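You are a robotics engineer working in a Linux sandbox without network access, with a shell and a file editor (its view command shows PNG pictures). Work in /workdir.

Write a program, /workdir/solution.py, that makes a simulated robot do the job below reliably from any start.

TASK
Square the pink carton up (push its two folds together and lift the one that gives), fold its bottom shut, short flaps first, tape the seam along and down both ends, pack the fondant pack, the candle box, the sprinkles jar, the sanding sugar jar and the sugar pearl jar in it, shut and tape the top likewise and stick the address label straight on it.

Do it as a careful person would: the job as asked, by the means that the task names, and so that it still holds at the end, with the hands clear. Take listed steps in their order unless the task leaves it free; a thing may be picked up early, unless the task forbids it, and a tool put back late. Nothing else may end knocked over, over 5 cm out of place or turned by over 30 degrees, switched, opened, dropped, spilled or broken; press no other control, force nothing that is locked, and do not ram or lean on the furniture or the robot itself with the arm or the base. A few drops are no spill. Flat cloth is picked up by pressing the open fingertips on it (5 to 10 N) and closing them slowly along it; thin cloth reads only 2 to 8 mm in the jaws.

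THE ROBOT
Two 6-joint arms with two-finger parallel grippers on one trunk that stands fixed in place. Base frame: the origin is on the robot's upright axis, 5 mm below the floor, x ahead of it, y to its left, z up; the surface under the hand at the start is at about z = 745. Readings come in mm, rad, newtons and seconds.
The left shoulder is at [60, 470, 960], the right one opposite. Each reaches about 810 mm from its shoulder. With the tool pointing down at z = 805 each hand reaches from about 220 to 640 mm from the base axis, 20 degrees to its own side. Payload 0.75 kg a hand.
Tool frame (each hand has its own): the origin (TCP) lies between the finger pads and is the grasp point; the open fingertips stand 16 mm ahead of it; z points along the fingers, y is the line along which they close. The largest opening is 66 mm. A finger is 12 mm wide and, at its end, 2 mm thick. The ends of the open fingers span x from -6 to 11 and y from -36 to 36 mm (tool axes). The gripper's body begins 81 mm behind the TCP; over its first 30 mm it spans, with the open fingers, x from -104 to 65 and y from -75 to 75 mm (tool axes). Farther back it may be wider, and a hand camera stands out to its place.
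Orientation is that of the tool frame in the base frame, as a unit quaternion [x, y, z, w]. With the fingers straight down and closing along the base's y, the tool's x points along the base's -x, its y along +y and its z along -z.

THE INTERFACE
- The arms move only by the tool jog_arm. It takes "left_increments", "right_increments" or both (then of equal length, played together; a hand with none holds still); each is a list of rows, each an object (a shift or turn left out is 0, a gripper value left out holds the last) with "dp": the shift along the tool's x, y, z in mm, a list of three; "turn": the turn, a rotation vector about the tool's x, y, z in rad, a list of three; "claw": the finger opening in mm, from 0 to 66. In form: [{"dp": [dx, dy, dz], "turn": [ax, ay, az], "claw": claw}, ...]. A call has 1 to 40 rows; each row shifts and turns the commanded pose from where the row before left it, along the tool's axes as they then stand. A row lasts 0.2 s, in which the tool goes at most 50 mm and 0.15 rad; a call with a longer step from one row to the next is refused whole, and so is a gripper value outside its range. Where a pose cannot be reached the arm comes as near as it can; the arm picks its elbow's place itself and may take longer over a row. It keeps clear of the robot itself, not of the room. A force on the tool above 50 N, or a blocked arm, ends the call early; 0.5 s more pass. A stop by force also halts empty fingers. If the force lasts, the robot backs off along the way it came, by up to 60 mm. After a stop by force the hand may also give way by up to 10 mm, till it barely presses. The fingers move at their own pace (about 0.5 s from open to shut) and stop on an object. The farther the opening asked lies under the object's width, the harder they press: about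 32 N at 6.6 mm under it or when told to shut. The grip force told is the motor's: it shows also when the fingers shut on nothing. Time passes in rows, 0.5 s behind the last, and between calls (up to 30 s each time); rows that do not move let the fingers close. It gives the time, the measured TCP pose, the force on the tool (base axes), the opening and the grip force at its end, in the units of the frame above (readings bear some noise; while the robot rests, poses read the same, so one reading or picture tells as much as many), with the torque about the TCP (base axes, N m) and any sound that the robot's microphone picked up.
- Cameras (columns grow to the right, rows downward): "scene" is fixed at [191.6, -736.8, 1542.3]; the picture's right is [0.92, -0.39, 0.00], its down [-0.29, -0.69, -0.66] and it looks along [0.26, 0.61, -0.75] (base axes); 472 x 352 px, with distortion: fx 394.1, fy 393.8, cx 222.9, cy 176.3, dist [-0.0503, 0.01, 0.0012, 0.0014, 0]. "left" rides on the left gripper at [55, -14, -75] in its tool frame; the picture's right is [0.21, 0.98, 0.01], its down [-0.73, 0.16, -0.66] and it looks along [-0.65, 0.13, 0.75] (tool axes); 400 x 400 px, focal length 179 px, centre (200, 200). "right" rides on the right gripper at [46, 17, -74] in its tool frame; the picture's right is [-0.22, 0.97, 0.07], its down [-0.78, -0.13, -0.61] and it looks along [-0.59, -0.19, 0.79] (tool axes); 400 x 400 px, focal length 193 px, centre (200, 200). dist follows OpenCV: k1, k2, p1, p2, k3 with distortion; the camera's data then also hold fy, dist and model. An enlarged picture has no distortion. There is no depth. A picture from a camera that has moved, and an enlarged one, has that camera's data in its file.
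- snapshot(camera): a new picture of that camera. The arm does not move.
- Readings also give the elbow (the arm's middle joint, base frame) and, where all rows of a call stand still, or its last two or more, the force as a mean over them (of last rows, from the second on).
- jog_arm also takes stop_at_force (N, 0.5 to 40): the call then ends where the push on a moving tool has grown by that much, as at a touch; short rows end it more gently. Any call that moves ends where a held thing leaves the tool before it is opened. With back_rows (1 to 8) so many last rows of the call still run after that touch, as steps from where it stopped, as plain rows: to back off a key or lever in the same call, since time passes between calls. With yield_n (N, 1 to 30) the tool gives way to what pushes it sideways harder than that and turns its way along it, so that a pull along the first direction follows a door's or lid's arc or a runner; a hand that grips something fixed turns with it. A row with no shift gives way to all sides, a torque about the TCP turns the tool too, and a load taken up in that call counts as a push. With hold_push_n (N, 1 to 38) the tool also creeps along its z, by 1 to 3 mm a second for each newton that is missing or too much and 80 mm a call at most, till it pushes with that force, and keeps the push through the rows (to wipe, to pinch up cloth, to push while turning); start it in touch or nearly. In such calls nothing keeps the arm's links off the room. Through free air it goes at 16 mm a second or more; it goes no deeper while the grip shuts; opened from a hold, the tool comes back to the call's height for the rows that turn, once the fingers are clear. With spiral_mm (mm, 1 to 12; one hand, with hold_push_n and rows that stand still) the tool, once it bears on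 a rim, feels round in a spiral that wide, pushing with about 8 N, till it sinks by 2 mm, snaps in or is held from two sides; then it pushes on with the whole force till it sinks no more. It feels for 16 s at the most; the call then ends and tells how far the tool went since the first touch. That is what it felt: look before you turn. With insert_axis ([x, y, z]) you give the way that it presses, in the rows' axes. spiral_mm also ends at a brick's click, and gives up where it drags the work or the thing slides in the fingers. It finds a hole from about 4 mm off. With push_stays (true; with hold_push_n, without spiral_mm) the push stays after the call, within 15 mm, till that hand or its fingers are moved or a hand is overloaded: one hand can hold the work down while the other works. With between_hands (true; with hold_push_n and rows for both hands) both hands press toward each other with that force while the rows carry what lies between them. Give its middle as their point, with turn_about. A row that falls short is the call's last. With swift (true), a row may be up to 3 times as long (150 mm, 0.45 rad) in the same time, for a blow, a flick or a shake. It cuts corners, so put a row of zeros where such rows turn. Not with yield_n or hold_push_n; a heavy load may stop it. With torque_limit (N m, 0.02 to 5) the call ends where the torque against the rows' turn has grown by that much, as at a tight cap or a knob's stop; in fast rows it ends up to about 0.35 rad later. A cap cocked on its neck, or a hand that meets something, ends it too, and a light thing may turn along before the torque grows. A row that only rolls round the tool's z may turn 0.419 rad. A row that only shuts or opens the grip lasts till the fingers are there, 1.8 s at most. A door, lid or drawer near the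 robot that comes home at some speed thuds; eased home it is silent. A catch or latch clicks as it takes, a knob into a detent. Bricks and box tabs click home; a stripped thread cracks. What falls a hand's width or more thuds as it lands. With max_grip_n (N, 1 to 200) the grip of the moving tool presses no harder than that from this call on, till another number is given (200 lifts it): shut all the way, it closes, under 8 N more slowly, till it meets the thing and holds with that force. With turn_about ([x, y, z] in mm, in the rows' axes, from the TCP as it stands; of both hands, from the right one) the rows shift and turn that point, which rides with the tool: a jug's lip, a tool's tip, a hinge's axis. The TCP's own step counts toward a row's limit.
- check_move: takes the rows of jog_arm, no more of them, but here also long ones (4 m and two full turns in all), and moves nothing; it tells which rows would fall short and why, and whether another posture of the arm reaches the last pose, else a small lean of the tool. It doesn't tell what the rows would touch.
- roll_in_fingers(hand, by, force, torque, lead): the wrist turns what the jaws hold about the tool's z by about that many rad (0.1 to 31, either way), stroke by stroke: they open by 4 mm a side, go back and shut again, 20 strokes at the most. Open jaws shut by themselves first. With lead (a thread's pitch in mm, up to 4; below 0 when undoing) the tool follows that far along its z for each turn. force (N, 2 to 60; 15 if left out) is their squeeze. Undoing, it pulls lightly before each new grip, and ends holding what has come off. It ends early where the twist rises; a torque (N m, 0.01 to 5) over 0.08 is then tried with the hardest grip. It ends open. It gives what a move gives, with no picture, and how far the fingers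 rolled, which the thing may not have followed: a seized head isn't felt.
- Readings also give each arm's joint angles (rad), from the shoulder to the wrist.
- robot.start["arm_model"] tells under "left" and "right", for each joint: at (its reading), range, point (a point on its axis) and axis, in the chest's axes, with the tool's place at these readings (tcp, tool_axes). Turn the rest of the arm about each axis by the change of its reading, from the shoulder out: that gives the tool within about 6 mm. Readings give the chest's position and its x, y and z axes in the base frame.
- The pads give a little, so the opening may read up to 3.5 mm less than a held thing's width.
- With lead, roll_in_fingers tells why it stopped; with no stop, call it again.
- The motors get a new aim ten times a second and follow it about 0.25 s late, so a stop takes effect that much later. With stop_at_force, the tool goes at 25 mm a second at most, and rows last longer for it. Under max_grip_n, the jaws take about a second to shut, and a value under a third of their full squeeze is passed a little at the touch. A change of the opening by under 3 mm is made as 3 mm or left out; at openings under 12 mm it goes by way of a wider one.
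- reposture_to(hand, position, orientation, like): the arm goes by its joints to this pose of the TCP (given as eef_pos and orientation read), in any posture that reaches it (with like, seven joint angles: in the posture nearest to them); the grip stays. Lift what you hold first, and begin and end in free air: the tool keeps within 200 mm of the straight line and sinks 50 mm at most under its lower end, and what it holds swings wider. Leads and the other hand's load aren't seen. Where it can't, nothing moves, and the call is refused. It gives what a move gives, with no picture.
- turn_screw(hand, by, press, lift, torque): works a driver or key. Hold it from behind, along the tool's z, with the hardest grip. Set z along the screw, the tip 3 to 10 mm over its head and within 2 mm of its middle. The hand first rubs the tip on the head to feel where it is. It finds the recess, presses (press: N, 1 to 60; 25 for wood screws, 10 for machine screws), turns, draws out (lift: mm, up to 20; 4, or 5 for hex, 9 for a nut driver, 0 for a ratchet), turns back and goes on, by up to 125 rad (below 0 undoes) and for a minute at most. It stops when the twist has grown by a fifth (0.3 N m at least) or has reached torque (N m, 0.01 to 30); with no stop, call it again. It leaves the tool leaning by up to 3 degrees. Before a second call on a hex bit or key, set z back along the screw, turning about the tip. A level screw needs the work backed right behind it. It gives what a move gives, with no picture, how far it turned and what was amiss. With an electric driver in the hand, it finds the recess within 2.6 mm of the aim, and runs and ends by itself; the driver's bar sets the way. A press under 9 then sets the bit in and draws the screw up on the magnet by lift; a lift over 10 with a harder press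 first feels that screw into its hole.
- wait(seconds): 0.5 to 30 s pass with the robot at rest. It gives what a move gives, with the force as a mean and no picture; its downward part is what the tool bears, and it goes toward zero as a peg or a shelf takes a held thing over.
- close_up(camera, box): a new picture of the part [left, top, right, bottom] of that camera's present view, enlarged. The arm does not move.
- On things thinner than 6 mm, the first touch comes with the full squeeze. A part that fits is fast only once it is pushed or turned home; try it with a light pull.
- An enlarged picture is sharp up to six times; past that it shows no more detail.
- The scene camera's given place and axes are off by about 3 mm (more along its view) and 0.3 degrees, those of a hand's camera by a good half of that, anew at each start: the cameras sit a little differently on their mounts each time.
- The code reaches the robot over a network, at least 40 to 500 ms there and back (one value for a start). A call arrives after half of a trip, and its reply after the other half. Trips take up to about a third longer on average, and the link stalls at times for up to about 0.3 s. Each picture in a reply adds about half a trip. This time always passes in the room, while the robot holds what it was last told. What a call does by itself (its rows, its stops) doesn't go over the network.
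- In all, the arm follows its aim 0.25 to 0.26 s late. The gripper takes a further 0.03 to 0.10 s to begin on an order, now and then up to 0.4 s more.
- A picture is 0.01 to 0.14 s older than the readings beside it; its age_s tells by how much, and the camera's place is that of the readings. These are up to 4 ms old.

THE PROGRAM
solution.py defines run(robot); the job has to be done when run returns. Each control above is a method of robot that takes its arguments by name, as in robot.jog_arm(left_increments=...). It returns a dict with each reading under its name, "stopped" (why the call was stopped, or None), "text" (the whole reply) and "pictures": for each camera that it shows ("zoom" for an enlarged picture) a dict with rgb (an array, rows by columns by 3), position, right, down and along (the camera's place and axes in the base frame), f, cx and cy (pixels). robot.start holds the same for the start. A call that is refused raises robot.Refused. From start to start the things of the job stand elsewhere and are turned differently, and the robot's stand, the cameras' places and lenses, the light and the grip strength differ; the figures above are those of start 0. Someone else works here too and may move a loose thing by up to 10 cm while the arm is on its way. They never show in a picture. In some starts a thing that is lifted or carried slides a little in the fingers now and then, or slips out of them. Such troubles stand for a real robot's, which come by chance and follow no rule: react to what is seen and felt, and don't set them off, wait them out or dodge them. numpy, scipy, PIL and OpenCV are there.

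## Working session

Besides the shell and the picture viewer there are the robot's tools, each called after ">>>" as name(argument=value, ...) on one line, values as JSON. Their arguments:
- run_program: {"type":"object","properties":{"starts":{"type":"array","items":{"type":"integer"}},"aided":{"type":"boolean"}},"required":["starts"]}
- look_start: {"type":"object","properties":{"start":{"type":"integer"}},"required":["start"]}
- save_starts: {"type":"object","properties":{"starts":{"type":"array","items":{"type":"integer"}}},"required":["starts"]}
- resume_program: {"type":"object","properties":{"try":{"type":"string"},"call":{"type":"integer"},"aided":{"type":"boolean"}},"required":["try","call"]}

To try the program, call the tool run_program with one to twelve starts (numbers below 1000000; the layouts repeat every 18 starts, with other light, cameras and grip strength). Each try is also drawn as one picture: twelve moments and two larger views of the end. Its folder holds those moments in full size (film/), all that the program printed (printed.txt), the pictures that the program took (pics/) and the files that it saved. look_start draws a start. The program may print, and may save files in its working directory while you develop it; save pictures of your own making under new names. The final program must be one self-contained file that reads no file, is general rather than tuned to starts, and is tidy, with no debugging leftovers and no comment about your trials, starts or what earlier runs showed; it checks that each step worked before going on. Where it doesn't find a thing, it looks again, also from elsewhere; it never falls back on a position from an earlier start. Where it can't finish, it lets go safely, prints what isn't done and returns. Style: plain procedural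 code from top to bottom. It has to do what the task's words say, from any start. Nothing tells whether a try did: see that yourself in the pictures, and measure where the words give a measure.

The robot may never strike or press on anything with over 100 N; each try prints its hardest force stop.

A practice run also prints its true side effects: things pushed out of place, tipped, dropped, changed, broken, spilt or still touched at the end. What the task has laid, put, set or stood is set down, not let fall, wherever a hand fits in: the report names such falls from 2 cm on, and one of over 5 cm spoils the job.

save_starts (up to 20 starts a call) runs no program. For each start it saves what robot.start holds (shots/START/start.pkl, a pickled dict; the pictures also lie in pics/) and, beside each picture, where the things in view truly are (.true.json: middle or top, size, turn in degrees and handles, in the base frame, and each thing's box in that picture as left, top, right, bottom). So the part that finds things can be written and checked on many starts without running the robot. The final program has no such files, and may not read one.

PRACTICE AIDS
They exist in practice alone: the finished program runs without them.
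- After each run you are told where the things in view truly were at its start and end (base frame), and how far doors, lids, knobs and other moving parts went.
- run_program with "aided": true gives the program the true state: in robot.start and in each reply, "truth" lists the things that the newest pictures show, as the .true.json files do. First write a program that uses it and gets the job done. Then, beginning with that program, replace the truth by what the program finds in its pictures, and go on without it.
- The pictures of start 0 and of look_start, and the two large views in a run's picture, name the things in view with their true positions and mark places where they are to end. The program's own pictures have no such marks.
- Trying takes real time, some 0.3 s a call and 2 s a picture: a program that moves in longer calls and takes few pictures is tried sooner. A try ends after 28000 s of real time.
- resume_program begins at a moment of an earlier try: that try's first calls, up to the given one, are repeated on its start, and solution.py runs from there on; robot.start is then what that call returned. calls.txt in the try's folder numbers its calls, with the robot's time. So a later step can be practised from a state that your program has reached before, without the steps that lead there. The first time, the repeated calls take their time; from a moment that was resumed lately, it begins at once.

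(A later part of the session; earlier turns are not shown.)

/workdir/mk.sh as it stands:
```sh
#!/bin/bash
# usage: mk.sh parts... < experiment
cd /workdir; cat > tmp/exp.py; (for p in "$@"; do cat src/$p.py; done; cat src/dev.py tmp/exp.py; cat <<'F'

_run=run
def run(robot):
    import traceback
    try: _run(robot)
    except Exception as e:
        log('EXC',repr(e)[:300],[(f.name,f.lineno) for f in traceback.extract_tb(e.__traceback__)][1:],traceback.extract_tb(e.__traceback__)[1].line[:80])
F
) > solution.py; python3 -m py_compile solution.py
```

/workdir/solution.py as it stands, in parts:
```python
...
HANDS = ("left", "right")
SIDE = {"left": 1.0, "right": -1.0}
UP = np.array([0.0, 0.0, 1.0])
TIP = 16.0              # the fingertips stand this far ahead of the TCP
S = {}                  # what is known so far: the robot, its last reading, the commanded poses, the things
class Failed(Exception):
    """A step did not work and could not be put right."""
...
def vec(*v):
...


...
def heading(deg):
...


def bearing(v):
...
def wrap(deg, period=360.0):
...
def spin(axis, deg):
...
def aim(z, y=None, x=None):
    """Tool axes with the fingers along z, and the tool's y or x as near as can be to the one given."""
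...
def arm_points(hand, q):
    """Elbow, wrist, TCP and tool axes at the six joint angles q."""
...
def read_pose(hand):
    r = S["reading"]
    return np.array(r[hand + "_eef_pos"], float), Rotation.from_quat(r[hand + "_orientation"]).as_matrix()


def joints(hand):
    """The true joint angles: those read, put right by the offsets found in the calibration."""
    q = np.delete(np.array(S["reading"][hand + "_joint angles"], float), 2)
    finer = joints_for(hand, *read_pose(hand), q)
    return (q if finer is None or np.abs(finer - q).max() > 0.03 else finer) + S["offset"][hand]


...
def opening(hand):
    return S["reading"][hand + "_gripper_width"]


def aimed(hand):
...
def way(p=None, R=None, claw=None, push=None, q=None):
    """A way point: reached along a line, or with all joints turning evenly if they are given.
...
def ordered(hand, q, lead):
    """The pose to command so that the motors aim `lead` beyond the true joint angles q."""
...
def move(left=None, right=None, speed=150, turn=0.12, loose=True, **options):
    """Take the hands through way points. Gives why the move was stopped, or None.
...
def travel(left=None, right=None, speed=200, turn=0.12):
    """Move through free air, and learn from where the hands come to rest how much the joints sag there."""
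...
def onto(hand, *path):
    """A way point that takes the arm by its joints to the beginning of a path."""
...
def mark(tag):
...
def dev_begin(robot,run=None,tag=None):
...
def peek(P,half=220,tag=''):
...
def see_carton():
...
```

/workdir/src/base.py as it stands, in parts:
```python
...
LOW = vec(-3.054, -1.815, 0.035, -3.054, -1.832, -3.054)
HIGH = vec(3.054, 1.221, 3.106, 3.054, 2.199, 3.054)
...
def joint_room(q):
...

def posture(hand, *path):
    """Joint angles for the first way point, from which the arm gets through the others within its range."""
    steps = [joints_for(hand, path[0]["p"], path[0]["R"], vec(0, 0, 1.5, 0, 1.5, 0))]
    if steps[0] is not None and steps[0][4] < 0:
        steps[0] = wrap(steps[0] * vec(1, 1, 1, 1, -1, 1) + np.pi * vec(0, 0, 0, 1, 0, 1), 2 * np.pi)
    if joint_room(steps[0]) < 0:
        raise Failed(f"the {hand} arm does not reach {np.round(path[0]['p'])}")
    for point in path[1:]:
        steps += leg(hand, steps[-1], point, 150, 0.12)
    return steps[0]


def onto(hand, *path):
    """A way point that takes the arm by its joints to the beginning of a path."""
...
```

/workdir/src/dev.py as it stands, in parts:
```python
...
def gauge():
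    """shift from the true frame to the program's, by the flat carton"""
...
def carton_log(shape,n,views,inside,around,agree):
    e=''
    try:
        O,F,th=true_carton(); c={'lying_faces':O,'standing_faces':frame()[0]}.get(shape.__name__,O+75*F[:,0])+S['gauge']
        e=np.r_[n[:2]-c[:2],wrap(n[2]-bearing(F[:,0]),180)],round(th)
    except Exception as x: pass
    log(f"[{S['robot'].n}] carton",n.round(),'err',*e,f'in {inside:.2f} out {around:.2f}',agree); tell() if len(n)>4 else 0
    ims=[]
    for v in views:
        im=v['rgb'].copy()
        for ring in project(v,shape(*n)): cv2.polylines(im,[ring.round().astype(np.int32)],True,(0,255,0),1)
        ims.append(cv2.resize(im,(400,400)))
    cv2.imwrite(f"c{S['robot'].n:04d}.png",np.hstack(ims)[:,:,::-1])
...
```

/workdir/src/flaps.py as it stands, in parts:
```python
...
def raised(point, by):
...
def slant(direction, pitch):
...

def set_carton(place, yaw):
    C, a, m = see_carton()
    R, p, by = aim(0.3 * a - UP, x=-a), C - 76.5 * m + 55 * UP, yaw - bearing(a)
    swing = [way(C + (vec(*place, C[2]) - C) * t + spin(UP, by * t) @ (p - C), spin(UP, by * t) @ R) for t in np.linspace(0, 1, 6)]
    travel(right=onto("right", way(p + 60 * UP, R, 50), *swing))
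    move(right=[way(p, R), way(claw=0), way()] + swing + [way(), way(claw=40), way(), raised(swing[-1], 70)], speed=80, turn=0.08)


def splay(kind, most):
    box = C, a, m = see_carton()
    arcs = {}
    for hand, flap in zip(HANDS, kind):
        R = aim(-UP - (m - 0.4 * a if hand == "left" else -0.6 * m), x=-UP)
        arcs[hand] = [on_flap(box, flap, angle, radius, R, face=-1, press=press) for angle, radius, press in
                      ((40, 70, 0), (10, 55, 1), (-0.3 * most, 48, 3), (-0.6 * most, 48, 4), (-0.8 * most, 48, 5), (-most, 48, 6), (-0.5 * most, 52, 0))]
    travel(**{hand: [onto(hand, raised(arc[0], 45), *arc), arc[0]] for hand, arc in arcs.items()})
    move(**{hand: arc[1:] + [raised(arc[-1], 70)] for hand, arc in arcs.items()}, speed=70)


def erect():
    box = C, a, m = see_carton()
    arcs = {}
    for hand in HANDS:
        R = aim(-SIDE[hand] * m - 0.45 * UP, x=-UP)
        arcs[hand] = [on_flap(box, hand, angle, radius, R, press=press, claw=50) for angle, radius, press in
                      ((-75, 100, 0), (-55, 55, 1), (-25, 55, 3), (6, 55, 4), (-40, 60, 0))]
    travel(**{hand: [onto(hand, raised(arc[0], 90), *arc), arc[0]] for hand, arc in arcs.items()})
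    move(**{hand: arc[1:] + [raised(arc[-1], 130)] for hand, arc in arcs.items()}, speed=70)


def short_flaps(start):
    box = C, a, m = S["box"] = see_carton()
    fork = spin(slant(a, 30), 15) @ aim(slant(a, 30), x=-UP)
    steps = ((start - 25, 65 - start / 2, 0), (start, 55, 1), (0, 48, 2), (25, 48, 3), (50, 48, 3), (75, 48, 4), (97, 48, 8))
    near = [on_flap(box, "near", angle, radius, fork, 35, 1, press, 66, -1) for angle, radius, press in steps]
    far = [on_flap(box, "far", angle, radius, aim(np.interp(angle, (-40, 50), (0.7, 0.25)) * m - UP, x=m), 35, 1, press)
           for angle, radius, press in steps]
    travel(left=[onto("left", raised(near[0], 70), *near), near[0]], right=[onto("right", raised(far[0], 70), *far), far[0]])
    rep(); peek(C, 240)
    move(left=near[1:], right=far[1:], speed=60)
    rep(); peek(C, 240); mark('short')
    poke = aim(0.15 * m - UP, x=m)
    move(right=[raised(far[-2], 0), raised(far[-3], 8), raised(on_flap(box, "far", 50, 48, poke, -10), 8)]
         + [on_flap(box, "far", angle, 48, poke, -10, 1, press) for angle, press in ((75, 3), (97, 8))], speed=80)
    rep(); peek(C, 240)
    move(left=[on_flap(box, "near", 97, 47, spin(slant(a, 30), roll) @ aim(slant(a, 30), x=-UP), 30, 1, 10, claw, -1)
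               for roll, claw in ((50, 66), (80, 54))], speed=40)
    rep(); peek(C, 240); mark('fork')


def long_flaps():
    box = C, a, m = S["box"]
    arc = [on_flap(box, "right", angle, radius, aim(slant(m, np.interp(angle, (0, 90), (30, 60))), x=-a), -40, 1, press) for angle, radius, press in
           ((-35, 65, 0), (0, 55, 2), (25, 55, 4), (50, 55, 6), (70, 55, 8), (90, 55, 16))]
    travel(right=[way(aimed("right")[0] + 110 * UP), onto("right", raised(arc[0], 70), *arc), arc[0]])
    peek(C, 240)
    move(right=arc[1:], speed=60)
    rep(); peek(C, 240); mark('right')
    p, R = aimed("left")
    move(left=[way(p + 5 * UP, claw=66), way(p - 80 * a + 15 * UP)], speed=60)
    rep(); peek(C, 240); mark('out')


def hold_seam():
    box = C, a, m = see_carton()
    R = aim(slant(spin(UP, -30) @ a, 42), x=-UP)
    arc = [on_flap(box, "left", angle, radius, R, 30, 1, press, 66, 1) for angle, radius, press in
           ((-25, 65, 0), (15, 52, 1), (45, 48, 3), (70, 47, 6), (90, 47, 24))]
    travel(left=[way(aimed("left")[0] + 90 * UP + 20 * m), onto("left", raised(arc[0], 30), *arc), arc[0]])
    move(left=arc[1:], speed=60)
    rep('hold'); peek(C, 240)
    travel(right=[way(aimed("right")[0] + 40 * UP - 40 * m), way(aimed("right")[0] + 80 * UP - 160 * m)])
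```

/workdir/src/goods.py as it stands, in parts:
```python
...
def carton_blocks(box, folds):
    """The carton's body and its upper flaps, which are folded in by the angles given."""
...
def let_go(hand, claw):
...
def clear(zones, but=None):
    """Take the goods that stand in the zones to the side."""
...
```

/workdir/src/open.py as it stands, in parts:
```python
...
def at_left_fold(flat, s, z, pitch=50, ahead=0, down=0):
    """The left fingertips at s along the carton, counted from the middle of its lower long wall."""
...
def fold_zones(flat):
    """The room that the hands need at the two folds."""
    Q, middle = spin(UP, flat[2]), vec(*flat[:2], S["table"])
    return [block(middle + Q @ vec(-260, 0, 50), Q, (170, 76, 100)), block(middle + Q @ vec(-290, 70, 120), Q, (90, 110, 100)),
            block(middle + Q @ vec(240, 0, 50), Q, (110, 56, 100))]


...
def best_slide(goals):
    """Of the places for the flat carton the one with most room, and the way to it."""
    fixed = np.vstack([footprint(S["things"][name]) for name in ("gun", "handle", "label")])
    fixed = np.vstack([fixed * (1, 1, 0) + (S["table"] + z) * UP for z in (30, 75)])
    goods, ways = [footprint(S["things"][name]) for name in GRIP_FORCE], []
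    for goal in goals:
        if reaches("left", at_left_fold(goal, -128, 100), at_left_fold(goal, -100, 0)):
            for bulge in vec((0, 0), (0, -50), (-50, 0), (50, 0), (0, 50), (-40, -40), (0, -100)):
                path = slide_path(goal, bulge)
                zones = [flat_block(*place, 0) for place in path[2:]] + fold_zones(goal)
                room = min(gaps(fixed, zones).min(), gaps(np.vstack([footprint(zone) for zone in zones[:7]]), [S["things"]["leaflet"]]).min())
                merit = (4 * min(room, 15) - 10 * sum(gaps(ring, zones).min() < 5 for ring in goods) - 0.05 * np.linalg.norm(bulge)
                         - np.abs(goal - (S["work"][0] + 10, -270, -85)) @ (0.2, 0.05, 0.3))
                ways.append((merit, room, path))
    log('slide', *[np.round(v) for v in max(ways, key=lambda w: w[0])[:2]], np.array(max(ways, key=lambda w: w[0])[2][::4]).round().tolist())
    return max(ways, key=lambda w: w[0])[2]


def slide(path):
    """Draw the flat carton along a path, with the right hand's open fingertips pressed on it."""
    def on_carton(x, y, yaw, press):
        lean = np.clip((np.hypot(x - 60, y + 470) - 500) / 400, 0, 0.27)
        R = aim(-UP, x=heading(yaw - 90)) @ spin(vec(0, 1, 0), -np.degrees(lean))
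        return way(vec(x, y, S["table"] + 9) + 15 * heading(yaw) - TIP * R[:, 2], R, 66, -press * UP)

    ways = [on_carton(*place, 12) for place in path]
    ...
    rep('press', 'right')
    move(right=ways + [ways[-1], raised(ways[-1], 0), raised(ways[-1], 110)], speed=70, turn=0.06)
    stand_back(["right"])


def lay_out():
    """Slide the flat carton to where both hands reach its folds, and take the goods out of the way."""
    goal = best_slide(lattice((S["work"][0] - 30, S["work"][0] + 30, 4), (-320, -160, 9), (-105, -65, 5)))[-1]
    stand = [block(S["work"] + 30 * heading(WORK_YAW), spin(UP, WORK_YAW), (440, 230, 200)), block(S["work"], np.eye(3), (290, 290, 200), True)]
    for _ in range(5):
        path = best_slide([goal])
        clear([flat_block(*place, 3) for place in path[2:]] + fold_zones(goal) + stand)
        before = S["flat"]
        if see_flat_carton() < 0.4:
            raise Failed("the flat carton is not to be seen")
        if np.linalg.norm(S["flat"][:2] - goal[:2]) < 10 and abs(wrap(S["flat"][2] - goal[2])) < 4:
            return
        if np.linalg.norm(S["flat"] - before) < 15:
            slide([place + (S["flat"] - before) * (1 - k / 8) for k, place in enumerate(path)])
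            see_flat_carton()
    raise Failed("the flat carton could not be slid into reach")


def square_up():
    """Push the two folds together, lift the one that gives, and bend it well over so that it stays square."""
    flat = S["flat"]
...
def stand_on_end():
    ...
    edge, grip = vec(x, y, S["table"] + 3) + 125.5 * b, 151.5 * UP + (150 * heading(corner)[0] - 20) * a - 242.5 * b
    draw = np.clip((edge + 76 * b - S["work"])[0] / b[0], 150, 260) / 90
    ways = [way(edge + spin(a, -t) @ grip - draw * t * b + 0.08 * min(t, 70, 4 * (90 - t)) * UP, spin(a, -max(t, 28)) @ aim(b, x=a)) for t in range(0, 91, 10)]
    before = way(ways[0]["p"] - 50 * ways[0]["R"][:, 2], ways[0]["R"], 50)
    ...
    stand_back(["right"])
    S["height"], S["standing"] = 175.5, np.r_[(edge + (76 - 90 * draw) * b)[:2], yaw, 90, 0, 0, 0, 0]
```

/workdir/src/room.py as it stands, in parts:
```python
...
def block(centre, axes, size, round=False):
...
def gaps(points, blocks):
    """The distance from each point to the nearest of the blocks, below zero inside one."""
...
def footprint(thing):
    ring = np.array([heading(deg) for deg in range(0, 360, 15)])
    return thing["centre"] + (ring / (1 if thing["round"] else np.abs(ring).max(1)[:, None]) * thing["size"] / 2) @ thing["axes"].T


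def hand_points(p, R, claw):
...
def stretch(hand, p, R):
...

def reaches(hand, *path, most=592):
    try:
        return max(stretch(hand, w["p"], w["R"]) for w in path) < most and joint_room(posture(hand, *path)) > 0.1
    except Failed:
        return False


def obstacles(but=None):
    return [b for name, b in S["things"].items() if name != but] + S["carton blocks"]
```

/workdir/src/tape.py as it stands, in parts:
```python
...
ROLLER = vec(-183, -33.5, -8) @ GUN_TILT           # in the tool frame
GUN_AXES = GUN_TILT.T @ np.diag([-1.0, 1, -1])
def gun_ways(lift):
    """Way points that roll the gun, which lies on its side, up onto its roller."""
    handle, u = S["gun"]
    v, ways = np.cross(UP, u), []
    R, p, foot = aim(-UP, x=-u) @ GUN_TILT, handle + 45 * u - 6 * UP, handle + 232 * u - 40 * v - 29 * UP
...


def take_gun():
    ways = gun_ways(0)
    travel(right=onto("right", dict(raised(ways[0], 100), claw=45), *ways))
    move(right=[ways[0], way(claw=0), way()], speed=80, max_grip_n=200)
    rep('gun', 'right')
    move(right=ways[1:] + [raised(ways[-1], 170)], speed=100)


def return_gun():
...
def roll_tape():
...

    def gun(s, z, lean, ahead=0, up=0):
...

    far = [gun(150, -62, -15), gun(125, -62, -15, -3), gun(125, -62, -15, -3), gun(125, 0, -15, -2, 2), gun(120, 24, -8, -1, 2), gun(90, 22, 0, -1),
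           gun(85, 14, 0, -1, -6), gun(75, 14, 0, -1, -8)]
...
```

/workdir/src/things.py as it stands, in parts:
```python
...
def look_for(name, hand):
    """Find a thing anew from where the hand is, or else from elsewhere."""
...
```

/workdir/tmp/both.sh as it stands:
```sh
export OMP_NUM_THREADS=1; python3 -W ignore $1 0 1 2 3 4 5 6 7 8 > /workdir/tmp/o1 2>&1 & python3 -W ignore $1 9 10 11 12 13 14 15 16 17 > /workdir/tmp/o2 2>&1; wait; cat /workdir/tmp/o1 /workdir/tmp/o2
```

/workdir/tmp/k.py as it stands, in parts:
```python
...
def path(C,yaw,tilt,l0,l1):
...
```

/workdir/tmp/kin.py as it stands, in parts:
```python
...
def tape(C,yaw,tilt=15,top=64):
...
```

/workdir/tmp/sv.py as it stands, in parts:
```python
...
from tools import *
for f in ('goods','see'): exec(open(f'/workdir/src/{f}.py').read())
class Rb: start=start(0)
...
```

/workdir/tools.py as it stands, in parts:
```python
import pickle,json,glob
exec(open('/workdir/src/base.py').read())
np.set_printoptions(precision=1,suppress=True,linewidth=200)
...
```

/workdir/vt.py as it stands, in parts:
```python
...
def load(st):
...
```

```bash
cd /workdir && python3 - <<'E'
s=open('src/flaps.py').read()
s=s.replace('''def set_carton(place, yaw):
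    C, a, m = see_carton()
    R, p, by = aim(0.3 * a - UP, x=-a), C - 76.5 * m + 55 * UP, yaw - bearing(a)
    swing = [way(C + (vec(*place, C[2]) - C) * t + spin(UP, by * t) @ (p - C), spin(UP, by * t) @ R) for t in np.linspace(0, 1, 6)]
    travel(right=onto("right", way(p + 60 * UP, R, 50), *swing))
    move(right=[way(p, R), way(claw=0), way()] + swing + [way(), way(claw=40), way(), raised(swing[-1], 70)], speed=80, turn=0.08)
''','''def set_carton():
    """Draw the standing carton to the work place by its right flap."""
    for _ in range(5):
        box = C, a, m = see_carton()
        shift_by, turn_by = (S["work"] - C) * (1, 1, 0), wrap(WORK_YAW - bearing(a))
        if np.linalg.norm(shift_by) < 9 and abs(turn_by) < 3.5:
            return box
        p, swing = C - 76.5 * m + 55 * spin(a, -S["standing"][7]) @ UP, []
        for t in np.linspace(0, 1, 6):
            Q = spin(UP, turn_by * t)
            swing.append(way(C + shift_by * t + Q @ (p - C), Q @ aim(0.3 * (Q @ a)[0] * a - UP, x=-a)))
        travel(right=onto("right", dict(raised(swing[0], 60), claw=60), *swing))
        move(right=[swing[0], way(claw=0), way()] + swing + [way(), way(claw=40), way(), raised(swing[-1], 70)], speed=80, turn=0.08)
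        stand_back(["right"])
    raise Failed("the carton could not be set in its place")
''')
s=s.replace('''def splay(kind, most):
    box = C, a, m = see_carton()''','''def splay(kind, most):
    box = C, a, m = see_carton()''')
s=s.replace('''    move(**{hand: arc[1:] + [raised(arc[-1], 70)] for hand, arc in arcs.items()}, speed=70)
''','''    move(**{hand: arc[1:] + [raised(arc[-1], 70)] for hand, arc in arcs.items()}, speed=70)
    S["standing"][[4 + FLAPS.index(flap) for flap in kind]] = -0.5 * most
    stand_back()
''')
s=s.replace('''raised(arc[-1], 130)] for hand, arc in arcs.items()}, speed=70)
''','''raised(arc[-1], 130)] for hand, arc in arcs.items()}, speed=70)
    S["standing"][[5, 7]] = -20
    stand_back()
''')
s=s.replace('''def short_flaps(start):
    box = C, a, m = S["box"] = see_carton()
''','''def short_flaps():
    box = C, a, m = S["box"] = see_carton()
    start = min(S["standing"][4], S["standing"][6], 0) - 5
''')
s=s.replace('''30, 1, 10, claw, -1)
               for roll, claw in ((50, 66), (80, 54))]''','''30, 1, press, claw, -1)
               for roll, claw, press in ((50, 66, 10), (80, 54, 10), (90, 42, 13))]''')
s=s.replace("(30, 60))), x=-a), -40, 1","(30, 52))), x=-a), -52, 1")
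s=s.replace('''def hold_seam():
    box = C, a, m = see_carton()''','''def hold_seam():
    box = C, a, m = S["box"]''')
s=s.replace('''way(aimed("right")[0] + 80 * UP - 160 * m)])
''','''way(aimed("right")[0] + 80 * UP - 160 * m)])
    stand_back(["right"])
''').replace('''    travel(right=[way(aimed("right")[0] + 40 * UP - 40 * m)''','''    travel(right=[way(), way(aimed("right")[0] + 40 * UP - 20 * m)''')
open('src/flaps.py','w').write(s)
s=open('src/tape.py').read()
s=s.replace('''    handle, u = S["gun"]
''','''    handle, u = vec(*S["seen"]["gun"][:2], S["table"] + 29), heading(S["seen"]["gun"][2])
''')
s=s.replace('''    ways = gun_ways(0)
    travel(right=onto("right", dict(raised(ways[0], 100), claw=45), *ways))
    move(right=[ways[0], way(claw=0), way()], speed=80, max_grip_n=200)
    rep('gun', 'right')
    move(right=ways[1:] + [raised(ways[-1], 170)], speed=100)
''','''    for _ in range(5):
        before, ways = S["seen"]["gun"], gun_ways(0)
        travel(right=onto("right", dict(raised(ways[0], 100), claw=60), *ways))
        look_for("gun", "right")
        if np.abs(S["seen"]["gun"] - before).max() < 12:
            ways = gun_ways(0)
            travel(right=dict(raised(ways[0], 50), claw=45))
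            move(right=[ways[0], way(claw=0), way()], speed=80, max_grip_n=200)
            rep('gun', 'right')
            if 12 < opening("right") < 28:
                move(right=ways[1:] + [raised(ways[-1], 170)], speed=100)
            if 12 < opening("right") < 28:
                return
            let_go("right", 50)
    raise Failed("the tape gun could not be taken")
''')
s=s.replace("box = C, a, m = see_carton()","box = C, a, m = see_carton((90, 90, 90, 90))")
s=s.replace("gun(125, 0, -15, -2, 2), gun(120, 24, -8, -1, 2), gun(90, 22, 0, -1),","gun(125, -12, -15, -2), gun(133, 0, -15), gun(130, 28, -8), gun(95, 26, 0),")
open('src/tape.py','w').write(s)
E
cat > src/flip.py <<'E'


def turn_over():
    """Clamp the carton between the fingertips of both hands, lift it, turn it end over end and set it down."""
    C, a, m = see_carton((90, 90, 90, 90))

    def clamp(hand, turned, height, tilt, gap=0, press=10):
        inward = -SIDE[hand] * m
        R = spin(m, -turned) @ (aim(slant(inward, 48 * tilt), x=a) if hand == "left" else aim(slant(inward, 8 * tilt), x=UP))
        middle = (C + (S["work"] - C) * turned / 180) * (1, 1, 0) + (S["table"] + height) * UP
        return way(middle - (78 + gap) * inward - TIP * R[:, 2], R, 0 if hand == "left" else 66, press * inward)

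    steps = [(0, 110, 1, 40, 0), (0, 110, 1, 0, 0), (0, 110, 1)] + [(turned, 200, 0) for turned in range(0, 181, 30)] + [(180, 110, -1), (180, 62, -1)]
    ways = {hand: [clamp(hand, *step) for step in steps] for hand in HANDS}
    travel(**{hand: [onto(hand, clamp(hand, 0, 190, 1, 70, 0), *ways[hand]), ways[hand][0]] for hand in HANDS})
    for i, j in ((1, 4), (4, 10), (10, 12)):
        log(move(**{hand: ways[hand][i:j] for hand in HANDS}, speed=80, turn=0.1)); rep(); peek(C, 280)
    move(**{hand: [clamp(hand, 180, 66, -1, 0, 0), clamp(hand, 180, 90, -1, 40, 0), clamp(hand, 180, 230, -1, 70, 0)] for hand in HANDS})
    stand_back()
    S["height"], S["standing"] = 103.5, np.r_[S["work"][:2], bearing(a), 90, 0, 0, 0, 0]
E
cat > src/label.py <<'E'


# ---------------------------------------------------------------- the label

def take_label():
    """Pinch the label's free end and draw it off the feeder. Gives how far it is turned in the fingers."""
    def ways_at(skew):
        x, y, yaw = S["seen"]["label"][:3]
        e, R = heading(yaw), aim(slant(heading(yaw - skew), 20), x=heading(yaw - skew + 90))
        p = vec(x, y, S["table"] + 74.5) - 42 * e - TIP * R[:, 2]
        return [way(p - back * e + up * UP, R, claw) for back, up, claw in
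                ((40, 70, 60), (40, 0, 30), (0, 0, 30), (0, 0, 0), (0, 0, 0), (30, 5, 0), (100, 35, 0), (100, 140, 0))]

    for _ in range(5):
        before = S["seen"]["label"]
        skew = next((skew for skew in (0, 10, 20, 30) if reaches("left", *ways_at(skew))), 0)
        travel(left=onto("left", *ways_at(skew)))
        look_for("label", "left")
        if np.abs(S["seen"]["label"] - before).max() < 12:
            ways = ways_at(skew)
            travel(left=ways[1])
            move(left=ways[2:], speed=45, max_grip_n=200)
            rep('label', 'left'); peek(aimed('left')[0], 200)
            return skew
    raise Failed("the label could not be taken")


def stick_label():
    C, a, m = see_carton((90, 90, 90, 90))
    skew = take_label()
    R = spin(UP, -skew) @ aim(slant(a, 25), x=m)
    for aside in (0, 10, 20, 30):
        middle = C + aside * m + 3 * UP
        lay = [way(middle + s * a + h * UP - TIP * R[:, 2], R) for s, h in ((-22, 85), (-22, 63), (-26, 48), (-37, 23), (-42, 6))]
        if reaches("left", *lay):
            break
    log('label', skew, aside)

    def dab(s, R, claw, press):
        point = way(middle + s * a - TIP * R[:, 2], R, claw, -press * UP)
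        return [raised(point, 16), raised(point, 0), point, point, raised(point, 0), raised(point, 16)]

    travel(left=[onto("left", *lay), lay[1]])
    move(left=lay[2:], speed=40); peek(C, 150)
    tack = dab(35, aim(0.3 * m - UP, x=m), 0, 8)
    travel(right=[onto("right", raised(tack[0], 50), *tack), tack[0]])
    move(right=tack[1:4], speed=40)
    move(left=[way(claw=10), way(), raised(lay[-1], 7 * UP - 34 * a)], speed=40); peek(C, 150)
    move(right=tack[4:] + [raised(tack[-1], 20)], left=[way(), way(), raised(lay[-1], 90 * UP - 34 * a + 150 * m)])
    dabs = [point for s in (45, 22, 0, -22, -45) for point in dab(s, aim(-UP, x=-a), 44, 10)]
    travel(right=onto("right", raised(dabs[0], 10), *dabs))
    move(right=dabs + [raised(dabs[-1], 80)], speed=50)
    stand_back(); peek(C, 150)
E
cat > tmp/whole.py <<'E'
def shut_and_tape(k):
    short_flaps(); long_flaps(); hold_seam(); mark(k+'hold')
def taping(k):
    take_gun(); roll_tape(); stand_back(['left']); return_gun(); stand_back(['right']); peek(S['work']+S['height']*UP,200); mark(k+'taped')
def s_survey(): survey(); gauge(); stand_back()
def s_open():
    if not square_up(): raise Failed('not square')
STEPS=[('survey',s_survey),('laid',lay_out),('square',s_open),('stood',stand_on_end),('set',set_carton),('bshut',lambda:shut_and_tape('b')),('btape',lambda:taping('b')),
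 ('flip',turn_over),('set2',set_carton),('splay',lambda:(splay(HANDS,100),splay(('near','far'),82))),('pack',pack),('erect',erect),('tshut',lambda:shut_and_tape('t')),('ttape',lambda:taping('t')),('label',stick_label)]
def steps(first=None,last=None):
    N=[s[0] for s in STEPS]
    for k,f in STEPS[N.index(first) if first else 0:N.index(last)+1 if last else None]: S['step']=k; f(); mark(k)
E
cat > all.sh <<'E'
#!/bin/bash
(cat /workdir/tmp/whole.py; cat) | /workdir/mk.sh base room see survey things carton goods flaps open tape flip label
E
cat > tmp/pre.py <<'E'
exec(open('/workdir/vt.py').read())
for st in map(int,sys.argv[1:]):
    vs,TR=load(st); look_round=lambda:vs; survey(); S.pop('edges'); pickle.dump(dict(S),open(f'/workdir/tmp/sv{st}.pkl','wb'))
E
sh tmp/both.sh tmp/pre.py
cat > dry.py <<'E'
"""dry.py layouts : play all steps on an ideal robot with stubbed vision, watching clearances"""
import sys,os,pickle,shutil,traceback,warnings
d=f'/tmp/dry{os.getpid()}'; os.makedirs(d); os.chdir(d)
exec(open('/workdir/solution.py').read())
V=os.environ.get('V')
log=(lambda *a:print('   ',*a) if a[0] in('slide','shift','label') else 0) if V else (lambda *a:0)
rep=peek=mark=tell=gauge=look_for=lambda *a,**k:0
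class Fake:
    n=0
    def wait(s,**k): return S['reading']
def match_carton(shape,first,spread,cameras=0): return np.array(first,float),1
_slide=slide
def slide(path): _slide(path); S['flat']=path[-1]
_sb=stand_back
def stand_back(hands=HANDS):
    if sys._getframe(1).f_code.co_name=='set_carton': S['standing'][:3]=*S['work'][:2],WORK_YAW
    _sb(hands)
def survey(): pass
def hand_blocks(p,R,w): return [block(p+R@c,R,s) for c,s in (((0,0,-96),(50,150,30)),((0,0,-150),(70,70,100)),((-85,0,-118),(52,42,44)),((52,0,-85),(26,60,30)),((0,0,-60),(44,w+40,40)),((0,0,-15),(20,w+14,55)))]
def play(plan,options):
    st=[f.name for f in traceback.extract_stack()]; where=S['step']+':'+next(n for n in st[::-1] if n not in('play','move','travel','let_go','stand_back'))+('/back' if 'stand_back' in st else '')
    fr=sys._getframe(); name=None
    while fr:
        if fr.f_code.co_name in('pick','put'): name=fr.f_locals['name']
        fr=fr.f_back
    r=S['reading']=dict(S['reading']); passed={h:[S['command'][h]]+[ordered(h,*s[:2]) for s,_ in rows] for h,rows in plan.items()}
    for i in range(len(next(iter(plan.values())))):
        r['time']+=.2
        for h,rows in plan.items():
            q=rows[i][0][0]-S['offset'][h]; p,R=arm_points(h,q)[2:]
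            r[h+'_eef_pos']=p-S['base'][h]; r[h+'_orientation']=Rotation.from_matrix(R).as_quat(); r[h+'_joint angles']=np.insert(q,2,0); Q[h]=arm_points(h,rows[i][0][0])
            if rows[i][1] is not None: r[h+'_gripper_width']=rows[i][1] or (S['things'][name]['size'][1] if name else 20*('gun' in where))
            if abs(q[4])<.12: hit(where,h[0]+' q5',-1)
        P={h:hand_points(*Q[h][2:],opening(h)) for h in HANDS}
        for h in plan:
            pts=np.vstack([P[h],np.linspace(Q[h][0],Q[h][1],6)-35*UP])
            if h=='right' and opening(h)==20 and 'tape' in where: pts=np.vstack([pts,Q[h][2]+(ROLLER+GUN@GUN_AXES.T)@Q[h][3].T])
            for k,b in S['things'].items():
                if k==name or (k in('gun','handle') and 'tape' in where) or (k=='label' and 'take_label' in where): continue
                hit(where,h[0]+' '+k,gaps(pts,[b]).min()-3)
            hit(where,h[0]+' table',P[h][42:,2].min()-S['table']-3)
            hit(where,h[0]+' platform',gaps(P[h],[block((0,0,783),np.eye(3),(340,1200,100))]).min()-15)
            if 'standing' in S and ('stand_back' in st or 'travel' in st):
                x,y,w=S['standing'][:3]; hit(where,h[0]+' carton',gaps(pts,carton_blocks((vec(x,y,S['table']+S['height']),heading(w),heading(w+90)),{} if 'shut' in where else dict(zip(FLAPS,S['standing'][4:])))).min()+4)
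        hit(where,'hands',gaps(P['left'],hand_blocks(*Q['right'][2:],opening('right'))).min()-5)
    r['time']+=1
    return None,passed
GUN=np.array([vec(132,27,z)+54*heading(t) for t in range(0,360,20) for z in(-28,28)]+[vec(-60,0,0),vec(232,-33.5,0)])-(232,-33.5,0)
def hit(w,k,g):
    if g<0: H.setdefault(w,{})[k]=min(H.get(w,{}).get(k,0),round(g))
for st in map(int,sys.argv[1:]):
    S.clear(); S.update(pickle.load(open(f'/workdir/tmp/sv{st}.pkl','rb')),robot=Fake()); H={}; Q={h:arm_points(h,joints(h)) for h in HANDS}
    if 'work_place' in globals(): S['work']=work_place()
    try: steps(None,os.environ.get('L'))
    except Exception as e: print(st,'EXC',repr(e)[:90],[(f.name,f.lineno) for f in traceback.extract_tb(e.__traceback__)][2:6])
    for w in H:
        for k,g in H[w].items(): print('HIT',w,k,'|',st,g)
shutil.rmtree(d)
E
cat > dryall.sh <<'E'
sh /workdir/tmp/both.sh /workdir/dry.py | python3 -c "
import sys
H={}
for l in sys.stdin:
    if l.startswith('HIT'): k,v=l[4:].split('|'); H.setdefault(k,[]).append(v.split())
    else: print(l.rstrip()[:220])
for k,v in H.items(): print(k,' '.join(a+':'+b for a,b in v) if len(v)<7 else f'{len(v)}x worst {min(int(b) for a,b in v)}')
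"
E
./all.sh <<'E'
def run(robot):
    dev_begin(robot); steps(None,'set')
E
time sh dryall.sh
```

```text
0 EXC Failed('the left arm does not reach [347. 293. 813.]') [('lay_out', 1204), ('clear', 982), ('shift', 962), ('posture', 326)]
1 EXC Failed('the left arm does not reach [322. -62. 748.]') [('s_open', 1557), ('square_up', 1240), ('move', 262), ('plan_rows', 217)]
2 EXC Failed('the right arm does not reach [475. -70. 987.]') [('stand_on_end', 1266), ('onto', 334), ('posture', 328), ('leg', 185)]
3 EXC Failed('the right arm does not reach [483. -72. 982.]') [('stand_on_end', 1266), ('onto', 334), ('posture', 328), ('leg', 185)]
4 EXC Failed('the left arm does not reach [438. -78. 889.]') [('turn_over', 1355), ('onto', 334), ('posture', 328), ('leg', 185)]
5 EXC Failed('the left arm does not reach [302. -82. 752.]') [('s_open', 1557), ('square_up', 1240), ('move', 262), ('plan_rows', 217)]
6 EXC Failed('the left arm does not reach [438. -78. 884.]') [('turn_over', 1355), ('onto', 334), ('posture', 328), ('leg', 185)]
7 EXC Failed('the right arm does not reach [ 475. -110. 1017.]') [('stand_on_end', 1271), ('move', 262), ('plan_rows', 217), ('<genexpr>', 217)]
8 EXC Failed('the right arm does not reach [ 254. -314.  938.]') [('stand_on_end', 1266), ('onto', 334), ('posture', 328), ('leg', 185)]
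9 EXC Failed('the right arm does not reach [ 509. -167. 1041.]') [('stand_on_end', 1271), ('move', 262), ('plan_rows', 217), ('<genexpr>', 217)]
10 EXC Failed('the right arm does not reach [ 475. -112. 1032.]') [('stand_on_end', 1271), ('move', 262), ('plan_rows', 217), ('<genexpr>', 217)]
11 EXC Failed('the left arm does not reach [444. 244. 796.]') [('lay_out', 1204), ('clear', 982), ('shift', 962), ('posture', 326)]
12 EXC Failed('the left arm does not reach [438. -78. 886.]') [('turn_over', 1355), ('onto', 334), ('posture', 328), ('leg', 185)]
13 EXC Failed('the left arm does not reach [450. -78. 881.]') [('turn_over', 1355), ('onto', 334), ('posture', 328), ('leg', 185)]
14 EXC Failed('the left arm does not reach [438. -78. 877.]') [('turn_over', 1355), ('onto', 334), ('posture', 328), ('leg', 185)]
15 EXC Failed('the right arm does not reach [ 479. -130. 1048.]') [('stand_on_end', 1271), ('move', 262), ('plan_rows', 217), ('<genexpr>', 217)]
16 EXC Failed('the left arm does not reach [438. -78. 891.]') [('turn_over', 1355), ('onto', 334), ('posture', 328), ('leg', 185)]
17 EXC Failed('the right arm does not reach [ 475. -130. 1050.]') [('stand_on_end', 1271), ('move', 262), ('plan_rows', 217), ('<genexpr>', 217)]
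square:square_up l q5  7x worst -1
laid:pick l red jar  3:-6
laid:put l q5  3:-1
square:square_up l label  4:-7
bshut:hold_seam hands  4:-1 6:-1 12:-1 13:-1 14:-1 16:-1
square:square_up l blue jar  6:0 12:-12
square:square_up l red jar  9:-13
laid:put l platform  10:-1
laid:pick l platform  10:-15
real	0m39.938s
user	1m18.941s
sys	0m0.141s
```

```bash
cd /workdir && python3 - <<'E'
s=open('src/base.py').read()
s=s.replace('''def posture(hand, *path):
    """Joint angles for the first way point, from which the arm gets through the others within its range."""''','''def course(hand, *path):
    """The joint angles all along a path, begun with the wrist bent its usual way."""''').replace('''    return steps[0]


def onto''','''    return np.array(steps)


def posture(hand, *path):
    return course(hand, *path)[0]


def onto''')
open('src/base.py','w').write(s)
s=open('src/room.py').read()
i=s.index('def reaches'); j=s.index('def obstacles')
s=s[:i]+'''def reaches(hand, *path, most=592):
    """Whether the arm gets along a path with room in its joints, its elbow and its wrist never straight."""
    if max(stretch(hand, w["p"], w["R"]) for w in path) > most:
        return False
    try:
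        steps = course(hand, *path)
    except Failed:
        return False
    return joint_room(steps) > 0.1 and steps[:, 4].min() > 0.2


'''+s[j:]
open('src/room.py','w').write(s)
E
./all.sh <<'E'
def run(robot): pass
E
cat > tmp/k.py <<'E'
import os,pickle; os.chdir('/tmp'); exec(open('/workdir/solution.py').read()); S.update(pickle.load(open('/workdir/tmp/sv3.pkl','rb'))); T=S['table']
def rng(h,*path):
    global LOW,HIGH
    l,hh=LOW,HIGH; LOW=LOW-9; HIGH=HIGH+9
    try: c=course(h,*path)
    except Failed as e: return 'far'
    finally: LOW,HIGH=l,hh
    return f"q4 {c[:,3].min():.1f}..{c[:,3].max():.1f} q5 {c[:,4].min():.2f}..{c[:,4].max():.2f} q6 {c[0,5]:.1f}:{c[:,5].min():.1f}..{c[:,5].max():.1f} room {joint_room(c):.2f} st {max(stretch(h,w['p'],w['R']) for w in path):.0f}"
E
python3 - <<'E'
exec(open('/workdir/tmp/k.py').read())
a,m=heading(-15),heading(75)
for hand,x in (('left',a),('left',-a),('left',a+.5*UP),('left',a-.5*UP),('right',UP),('right',UP+.5*a)):
    def clamp(turned,height,tilt):
        inward=-SIDE[hand]*m; R=spin(m,-turned)@spin(np.cross(UP,inward),(48 if hand=='left' else 8)*tilt)@aim(inward,x=x)
        return way(S['work']+height*UP-78*inward-TIP*R[:,2],R)
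    print(hand,x,rng(hand,clamp(0,110,1),*[clamp(t,200,0) for t in range(0,181,30)],clamp(180,62,-1)))
a,b=heading(-90),heading(0)
for lean in (0,15,30):
  for y in (-130,-200,-330):
    edge,grip=vec(425,y,T)+125.5*b,151.5*UP-20*a-242.5*b
    w=[way(edge+spin(a,-t)@grip-2.35*t*b+(0,(-200-y)*t/90,0),spin(a,-max(t,28))@spin(UP,lean)@aim(b,x=a)) for t in range(0,91,10)]
    print(lean,y,rng('right',way(w[0]['p']-50*w[0]['R'][:,2],w[0]['R']),*w))
for yaw in (-105,-95,-85):
  for y in (-180,-320): print(yaw,y,rng('left',*[at_left_fold((425,y,yaw),*k) for k in ((-130,120),(-110,1),(-110,1,41),(-175,110,45),(-260,170,45))]))
E
```

```text
left [ 1.  -0.3  0. ] q4 0.7..1.8 q5 0.98..1.20 q6 -2.8:-6.8..-2.8 room -3.73 st 587
left [-1.   0.3 -0. ] q4 0.7..1.8 q5 0.98..1.20 q6 0.3:-3.6..0.3 room -0.59 st 587
left [ 1.  -0.3  0.5] q4 0.7..1.8 q5 0.98..1.20 q6 3.0:-1.0..3.0 room 0.08 st 587
left [ 1.  -0.3 -0.5] q4 0.7..1.8 q5 0.98..1.20 q6 -2.4:-6.3..-2.4 room -3.27 st 587
right [0. 0. 1.] q4 1.9..1.9 q5 1.37..1.45 q6 0.2:-3.1..0.4 room -0.00 st 314
right [ 0.5 -0.1  1. ] q4 1.9..1.9 q5 1.37..1.45 q6 0.7:-2.6..0.8 room 0.42 st 314
0 -130 q4 -1.4..-0.0 q5 0.97..1.59 q6 0.7:-1.0..0.8 room 0.60 st 565
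0 -200 q4 -1.5..0.0 q5 0.92..1.59 q6 0.9:-1.0..0.9 room 0.60 st 565
0 -330 q4 -1.8..-0.0 q5 0.81..1.59 q6 1.0:-1.0..1.2 room 0.33 st 565
15 -130 q4 -1.8..0.2 q5 0.62..1.36 q6 1.0:-1.1..1.0 room 0.72 st 538
15 -200 q4 -1.9..0.2 q5 0.56..1.36 q6 1.1:-1.1..1.2 room 0.55 st 538
15 -330 far
30 -130 q4 -2.3..0.5 q5 0.23..1.20 q6 1.4:-1.3..1.4 room 0.60 st 511
30 -200 q4 -2.5..0.5 q5 0.16..1.20 q6 1.5:-1.4..1.6 room 0.36 st 511
30 -330 far
-105 -180 q4 0.7..1.0 q5 0.96..1.29 q6 0.1:-0.3..0.1 room 0.11 st 561
-105 -320 far
-95 -180 q4 0.8..1.3 q5 0.70..1.01 q6 0.1:-0.4..0.1 room 0.27 st 512
-95 -320 far
-85 -180 q4 0.9..1.6 q5 0.47..0.76 q6 0.2:-0.6..0.2 room 0.38 st 470
-85 -320 q4 0.5..1.1 q5 0.48..0.74 q6 0.7:0.2..0.7 room 0.06 st 576
```

```bash
cd /workdir && cat > ed.py <<'E'
def sub(f,*pairs):
    p=f'/workdir/src/{f}.py' if '.' not in f else '/workdir/'+f; s=open(p).read()
    for a,b in zip(pairs[::2],pairs[1::2]):
        if a not in s: print('MISSING in',f,':',a[:70])
        s=s.replace(a,b)
    open(p,'w').write(s)
def redo(f,name,text):
    import re
    p=f'/workdir/src/{f}.py'; s=open(p).read(); m=re.search(r'^def '+name+r'\(.*?(?=^\n\n\S|\Z)',s,re.S|re.M)
    open(p,'w').write(s[:m.start()]+text.strip('\n')+'\n'+s[m.end():] if text else s[:m.start()].rstrip('\n')+'\n'+s[m.end():])
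E
python3 - <<'E'
from ed import *
sub('flip','''R = spin(m, -turned) @ (aim(slant(inward, 48 * tilt), x=a) if hand == "left" else aim(slant(inward, 8 * tilt), x=UP))''',
'''R = aim(slant(inward, 48 * tilt), x=-a) if hand == "left" else aim(inward, x=UP - 0.5 * a) @ spin(vec(0, 1, 0), -11 * tilt)
        R = spin(m, turned) @ R''')
sub('room','joint_room(steps) > 0.1','joint_room(steps) > 0.08')
sub('open','at_left_fold(goal, -128, 100), at_left_fold(goal, -100, 0))','at_left_fold(goal, -130, 120), at_left_fold(goal, -100, 0), at_left_fold(goal, -100, 0, 41))',
'(-105, -65, 5)','(-103, -79, 4)',
'''    draw = np.clip((edge + 76 * b - S["work"])[0] / b[0], 150, 260) / 90
''','''    draw = (S["work"] - (0, 45, 0) - edge - 76 * b) * (1, 1, 0)
''','- draw * t * b + ','+ draw * t / 90 + ','(edge + (76 - 90 * draw) * b)','(edge + 76 * b + draw)',
'vec(-290, 70, 120), Q, (90, 110, 100)','vec(-290, 70, 110), Q, (100, 110, 100)')
sub('room','''    return thing["centre"] + (ring / (1 if thing["round"] else np.abs(ring).max(1)[:, None]) * thing["size"] / 2) @ thing["axes"].T''',
'''    ring = ring / (1 if thing["round"] else np.abs(ring).max(1)[:, None])
    return thing["centre"] + (np.vstack([ring, ring + UP]) * thing["size"] / 2) @ thing["axes"].T''')
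sub('open','''    fixed = np.vstack([fixed * (1, 1, 0) + (S["table"] + z) * UP for z in (30, 75)])
''','')
E
./all.sh <<'E'
def run(robot):
    dev_begin(robot); steps(None,'set')
E
sh dryall.sh
```

```text
0 EXC Failed('the right arm does not reach [ 359. -655.  854.]') [('<lambda>', 1567), ('taping', 1563), ('take_gun', 1305), ('onto', 338)]
1 EXC Failed('the left arm does not reach [438. -78. 880.]') [('turn_over', 1364), ('onto', 338), ('posture', 333), ('course', 328)]
2 EXC Failed('the left arm does not reach [438. -78. 885.]') [('turn_over', 1364), ('onto', 338), ('posture', 333), ('course', 328)]
3 EXC Failed('the right arm does not reach [ 394. -647.  833.]') [('<lambda>', 1567), ('taping', 1563), ('take_gun', 1305), ('onto', 338)]
4 EXC Failed('the left arm does not reach [438. -78. 889.]') [('turn_over', 1364), ('onto', 338), ('posture', 333), ('course', 328)]
5 EXC Failed('the left arm does not reach [438. -78. 883.]') [('turn_over', 1364), ('onto', 338), ('posture', 333), ('course', 328)]
6 EXC Failed('the left arm does not reach [439. -77. 895.]') [('turn_over', 1364), ('onto', 338), ('posture', 333), ('course', 328)]
7 EXC Failed('the left arm does not reach [438. -78. 888.]') [('turn_over', 1364), ('onto', 338), ('posture', 333), ('course', 328)]
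8 EXC Failed('the left arm does not reach [439. -77. 895.]') [('turn_over', 1364), ('onto', 338), ('posture', 333), ('course', 328)]
9 EXC Failed('the left arm does not reach [455. -77. 895.]') [('turn_over', 1364), ('onto', 338), ('posture', 333), ('course', 328)]
10 EXC Failed('the right arm does not reach [ 279. -684.  851.]') [('<lambda>', 1567), ('taping', 1563), ('take_gun', 1305), ('onto', 338)]
11 EXC Failed('the left arm does not reach [438. -78. 880.]') [('turn_over', 1364), ('onto', 338), ('posture', 333), ('course', 328)]
12 EXC Failed('the left arm does not reach [439. -77. 898.]') [('turn_over', 1364), ('onto', 338), ('posture', 333), ('course', 328)]
13 EXC Failed('the right arm does not reach [ 497. -176. 1052.]') [('stand_on_end', 1279), ('move', 262), ('plan_rows', 217), ('<genexpr>', 217)]
14 EXC Failed('the left arm does not reach [438. -78. 877.]') [('turn_over', 1364), ('onto', 338), ('posture', 333), ('course', 328)]
15 EXC Failed('no room could be made for the carton') [('lay_out', 1212), ('clear', 992)]
16 EXC Failed('the right arm does not reach [ 485. -176. 1062.]') [('stand_on_end', 1279), ('move', 262), ('plan_rows', 217), ('<genexpr>', 217)]
17 EXC Failed('the left arm does not reach [438. -78. 878.]') [('turn_over', 1364), ('onto', 338), ('posture', 333), ('course', 328)]
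bshut:hold_seam hands  15x worst -1
btape:take_gun r platform  2:-10
btape:return_gun r platform  2:-1
square:square_up l blue jar  6:0
laid:put l platform  10:-2 17:-7
square:square_up r gun  10:-16
```

```bash
cd /workdir && python3 - <<'E'
exec(open('/workdir/tmp/k.py').read())
a,m=heading(-15),heading(75)
for hand in HANDS:
    def clamp(turned,height,tilt,gap=0):
        inward=-SIDE[hand]*m; R=spin(m,turned)@(aim(slant(inward, 48 * tilt), x=-a) if hand == "left" else aim(inward, x=UP - 0.5 * a) @ spin(vec(0, 1, 0), -11 * tilt))
        return way(S['work']+height*UP-(78+gap)*inward-TIP*R[:,2],R)
    P=[clamp(0,110,1),*[clamp(t,200,0) for t in range(0,181,30)],clamp(180,110,-1),clamp(180,62,-1)]
    print(hand,rng(hand,*P),P[0]['R'][:,2],P[-1]['R'][:,2])
for st in range(18):
    s=pickle.load(open(f'/workdir/tmp/sv{st}.pkl','rb')); print(st,s['seen']['gun'][:3].round(),s['flat'].round(),end=' | ')
E
V=1 L=laid python3 dry.py 15 | head -8
```

```text
left q4 0.7..1.8 q5 1.02..1.20 q6 0.3:-0.5..3.4 room -0.38 st 587 [-0.2 -0.6 -0.7] [-0.2 -0.6 -0.7]
right q4 1.9..2.0 q5 1.32..1.45 q6 -0.3:-0.3..3.0 room 0.02 st 297 [ 0.3  0.9 -0.2] [ 0.3  0.9 -0.2]
0 [ 428. -687.   46.] [ 471. -252. -100.] | 1 [ 466. -515.  -55.] [ 432. -258.  -87.] | 2 [ 396. -470.  -41.] [ 348. -210.  -95.] | 3 [ 451. -684.   57.] [ 424. -239.  -60.] | 4 [ 415. -577.   34.] [ 430. -255.  -79.] | 5 [ 369. -601.  -18.] [ 469. -317. -129.] | 6 [ 514. -491.   30.] [ 424. -150.  -91.] | 7 [ 320. -563.   -5.] [ 411. -249.  -92.] | 8 [ 413. -625.  -40.] [ 518. -351.  -98.] | 9 [ 455. -450.  -15.] [ 427. -137.  -88.] | 10 [ 356. -723.   59.] [ 347. -274.  -78.] | 11 [ 374. -610.  -23.] [ 410. -297.  -74.] | 12 [ 507. -526.  -22.] [ 488. -198.   12.] | 13 [ 498. -608.   10.] [ 531. -301.  -85.] | 14 [ 434.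 -560.   11.] [ 486. -164.  -79.] | 15 [ 392. -672.   25.] [ 460. -297. -107.] | 16 [ 442. -567.  -53.] [ 402. -270.  -95.] | 17 [ 374. -529.  -27.] [ 398. -234.  -69.] |     slide 33.0 19.0 [[460.0, -297.0, -107.0], [395.0, -258.0, -93.0], [429.0, -220.0, -79.0]]
    slide 33.0 19.0 [[460.0, -297.0, -107.0], [395.0, -258.0, -93.0], [429.0, -220.0, -79.0]]
    shift candle box left 35 [493.3 220.  755.6]
    shift white jar right 30 [468.9  24.4 797.7]
    shift white jar left 33 [566.7 268.9 797.7]
    shift blue jar right 30 [468.9  24.4 797.7]
    shift blue jar left 33 [468.9  24.4 797.7]
    shift blue jar left 33 [468.9  24.4 797.7]
```

```bash
cd /workdir && python3 - <<'E'
exec(open('/workdir/tmp/k.py').read())
a,m=heading(-15),heading(75)
for r0 in (-40,-25,-10,10,25):
  for sg in (1,-1):
    def clamp(turned,height,tilt,gap=0):
        R=spin(m,sg*turned+r0)@aim(slant(-m, 52 * tilt), x=-sg*a)
        return way(S['work']+height*UP+(78+gap)*m-TIP*R[:,2],R)
    P=[clamp(0,110,1),*[clamp(t,200,0) for t in range(0,181,30)],clamp(180,110,-1),clamp(180,62,-1)]
    print(r0,sg,rng('left',*P))
E
```

```text
-40 1 q4 1.1..1.8 q5 0.17..1.20 q6 -0.6:-1.2..2.6 room 0.22 st 553
-40 -1 q4 1.1..1.8 q5 0.17..1.20 q6 2.6:-1.2..2.6 room 0.22 st 553
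-25 1 q4 0.7..1.8 q5 0.45..1.20 q6 -0.0:-0.9..3.1 room -0.08 st 553
-25 -1 q4 0.7..1.8 q5 0.45..1.20 q6 3.1:-0.9..3.1 room -0.08 st 553
-10 1 q4 0.6..1.8 q5 0.81..1.20 q6 0.2:-0.7..3.4 room -0.31 st 569
-10 -1 q4 0.6..1.8 q5 0.81..1.20 q6 -2.9:-7.0..-2.9 room -3.91 st 569
10 1 far
10 -1 far
25 1 far
25 -1 far
```

```bash
cd /workdir && python3 - <<'E'
exec(open('/workdir/tmp/k.py').read())
for yaw in (-19,-11):
 a,m=heading(yaw),heading(yaw+90)
 for r0,dz in ((0,18),(-20,12),(-25,14)):
    def clamp(turned,height,tilt,gap=0):
        R=spin(m,turned+r0)@aim(slant(-m, 44 * tilt), x=-a)@spin(UP,dz*turned/180)
        return way(S['work']+height*UP+(78+gap)*m-TIP*R[:,2],R)
    P=[clamp(0,190,1,70),clamp(0,104,1),*[clamp(t,200,0) for t in range(0,181,30)],clamp(180,110,-1),clamp(180,70,-1),clamp(180,90,-1,40),clamp(180,200,-1,70)]
    print(yaw,r0,dz,rng('left',*P))
E
```

```text
-19 0 18 q4 0.8..1.7 q5 1.11..1.30 q6 0.2:-0.4..3.0 room 0.01 st 596
-19 -20 12 q4 0.9..1.7 q5 0.68..1.26 q6 -0.3:-0.7..2.7 room 0.14 st 572
-19 -25 14 q4 0.9..1.7 q5 0.60..1.26 q6 -0.4:-0.8..2.5 room 0.14 st 572
-11 0 18 q4 0.8..1.8 q5 0.89..1.14 q6 0.2:-0.6..3.0 room 0.02 st 567
-11 -20 12 q4 0.9..1.8 q5 0.50..1.14 q6 -0.2:-0.9..2.8 room 0.29 st 535
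-11 -25 14 q4 0.9..1.8 q5 0.42..1.14 q6 -0.3:-1.0..2.6 room 0.29 st 535
```

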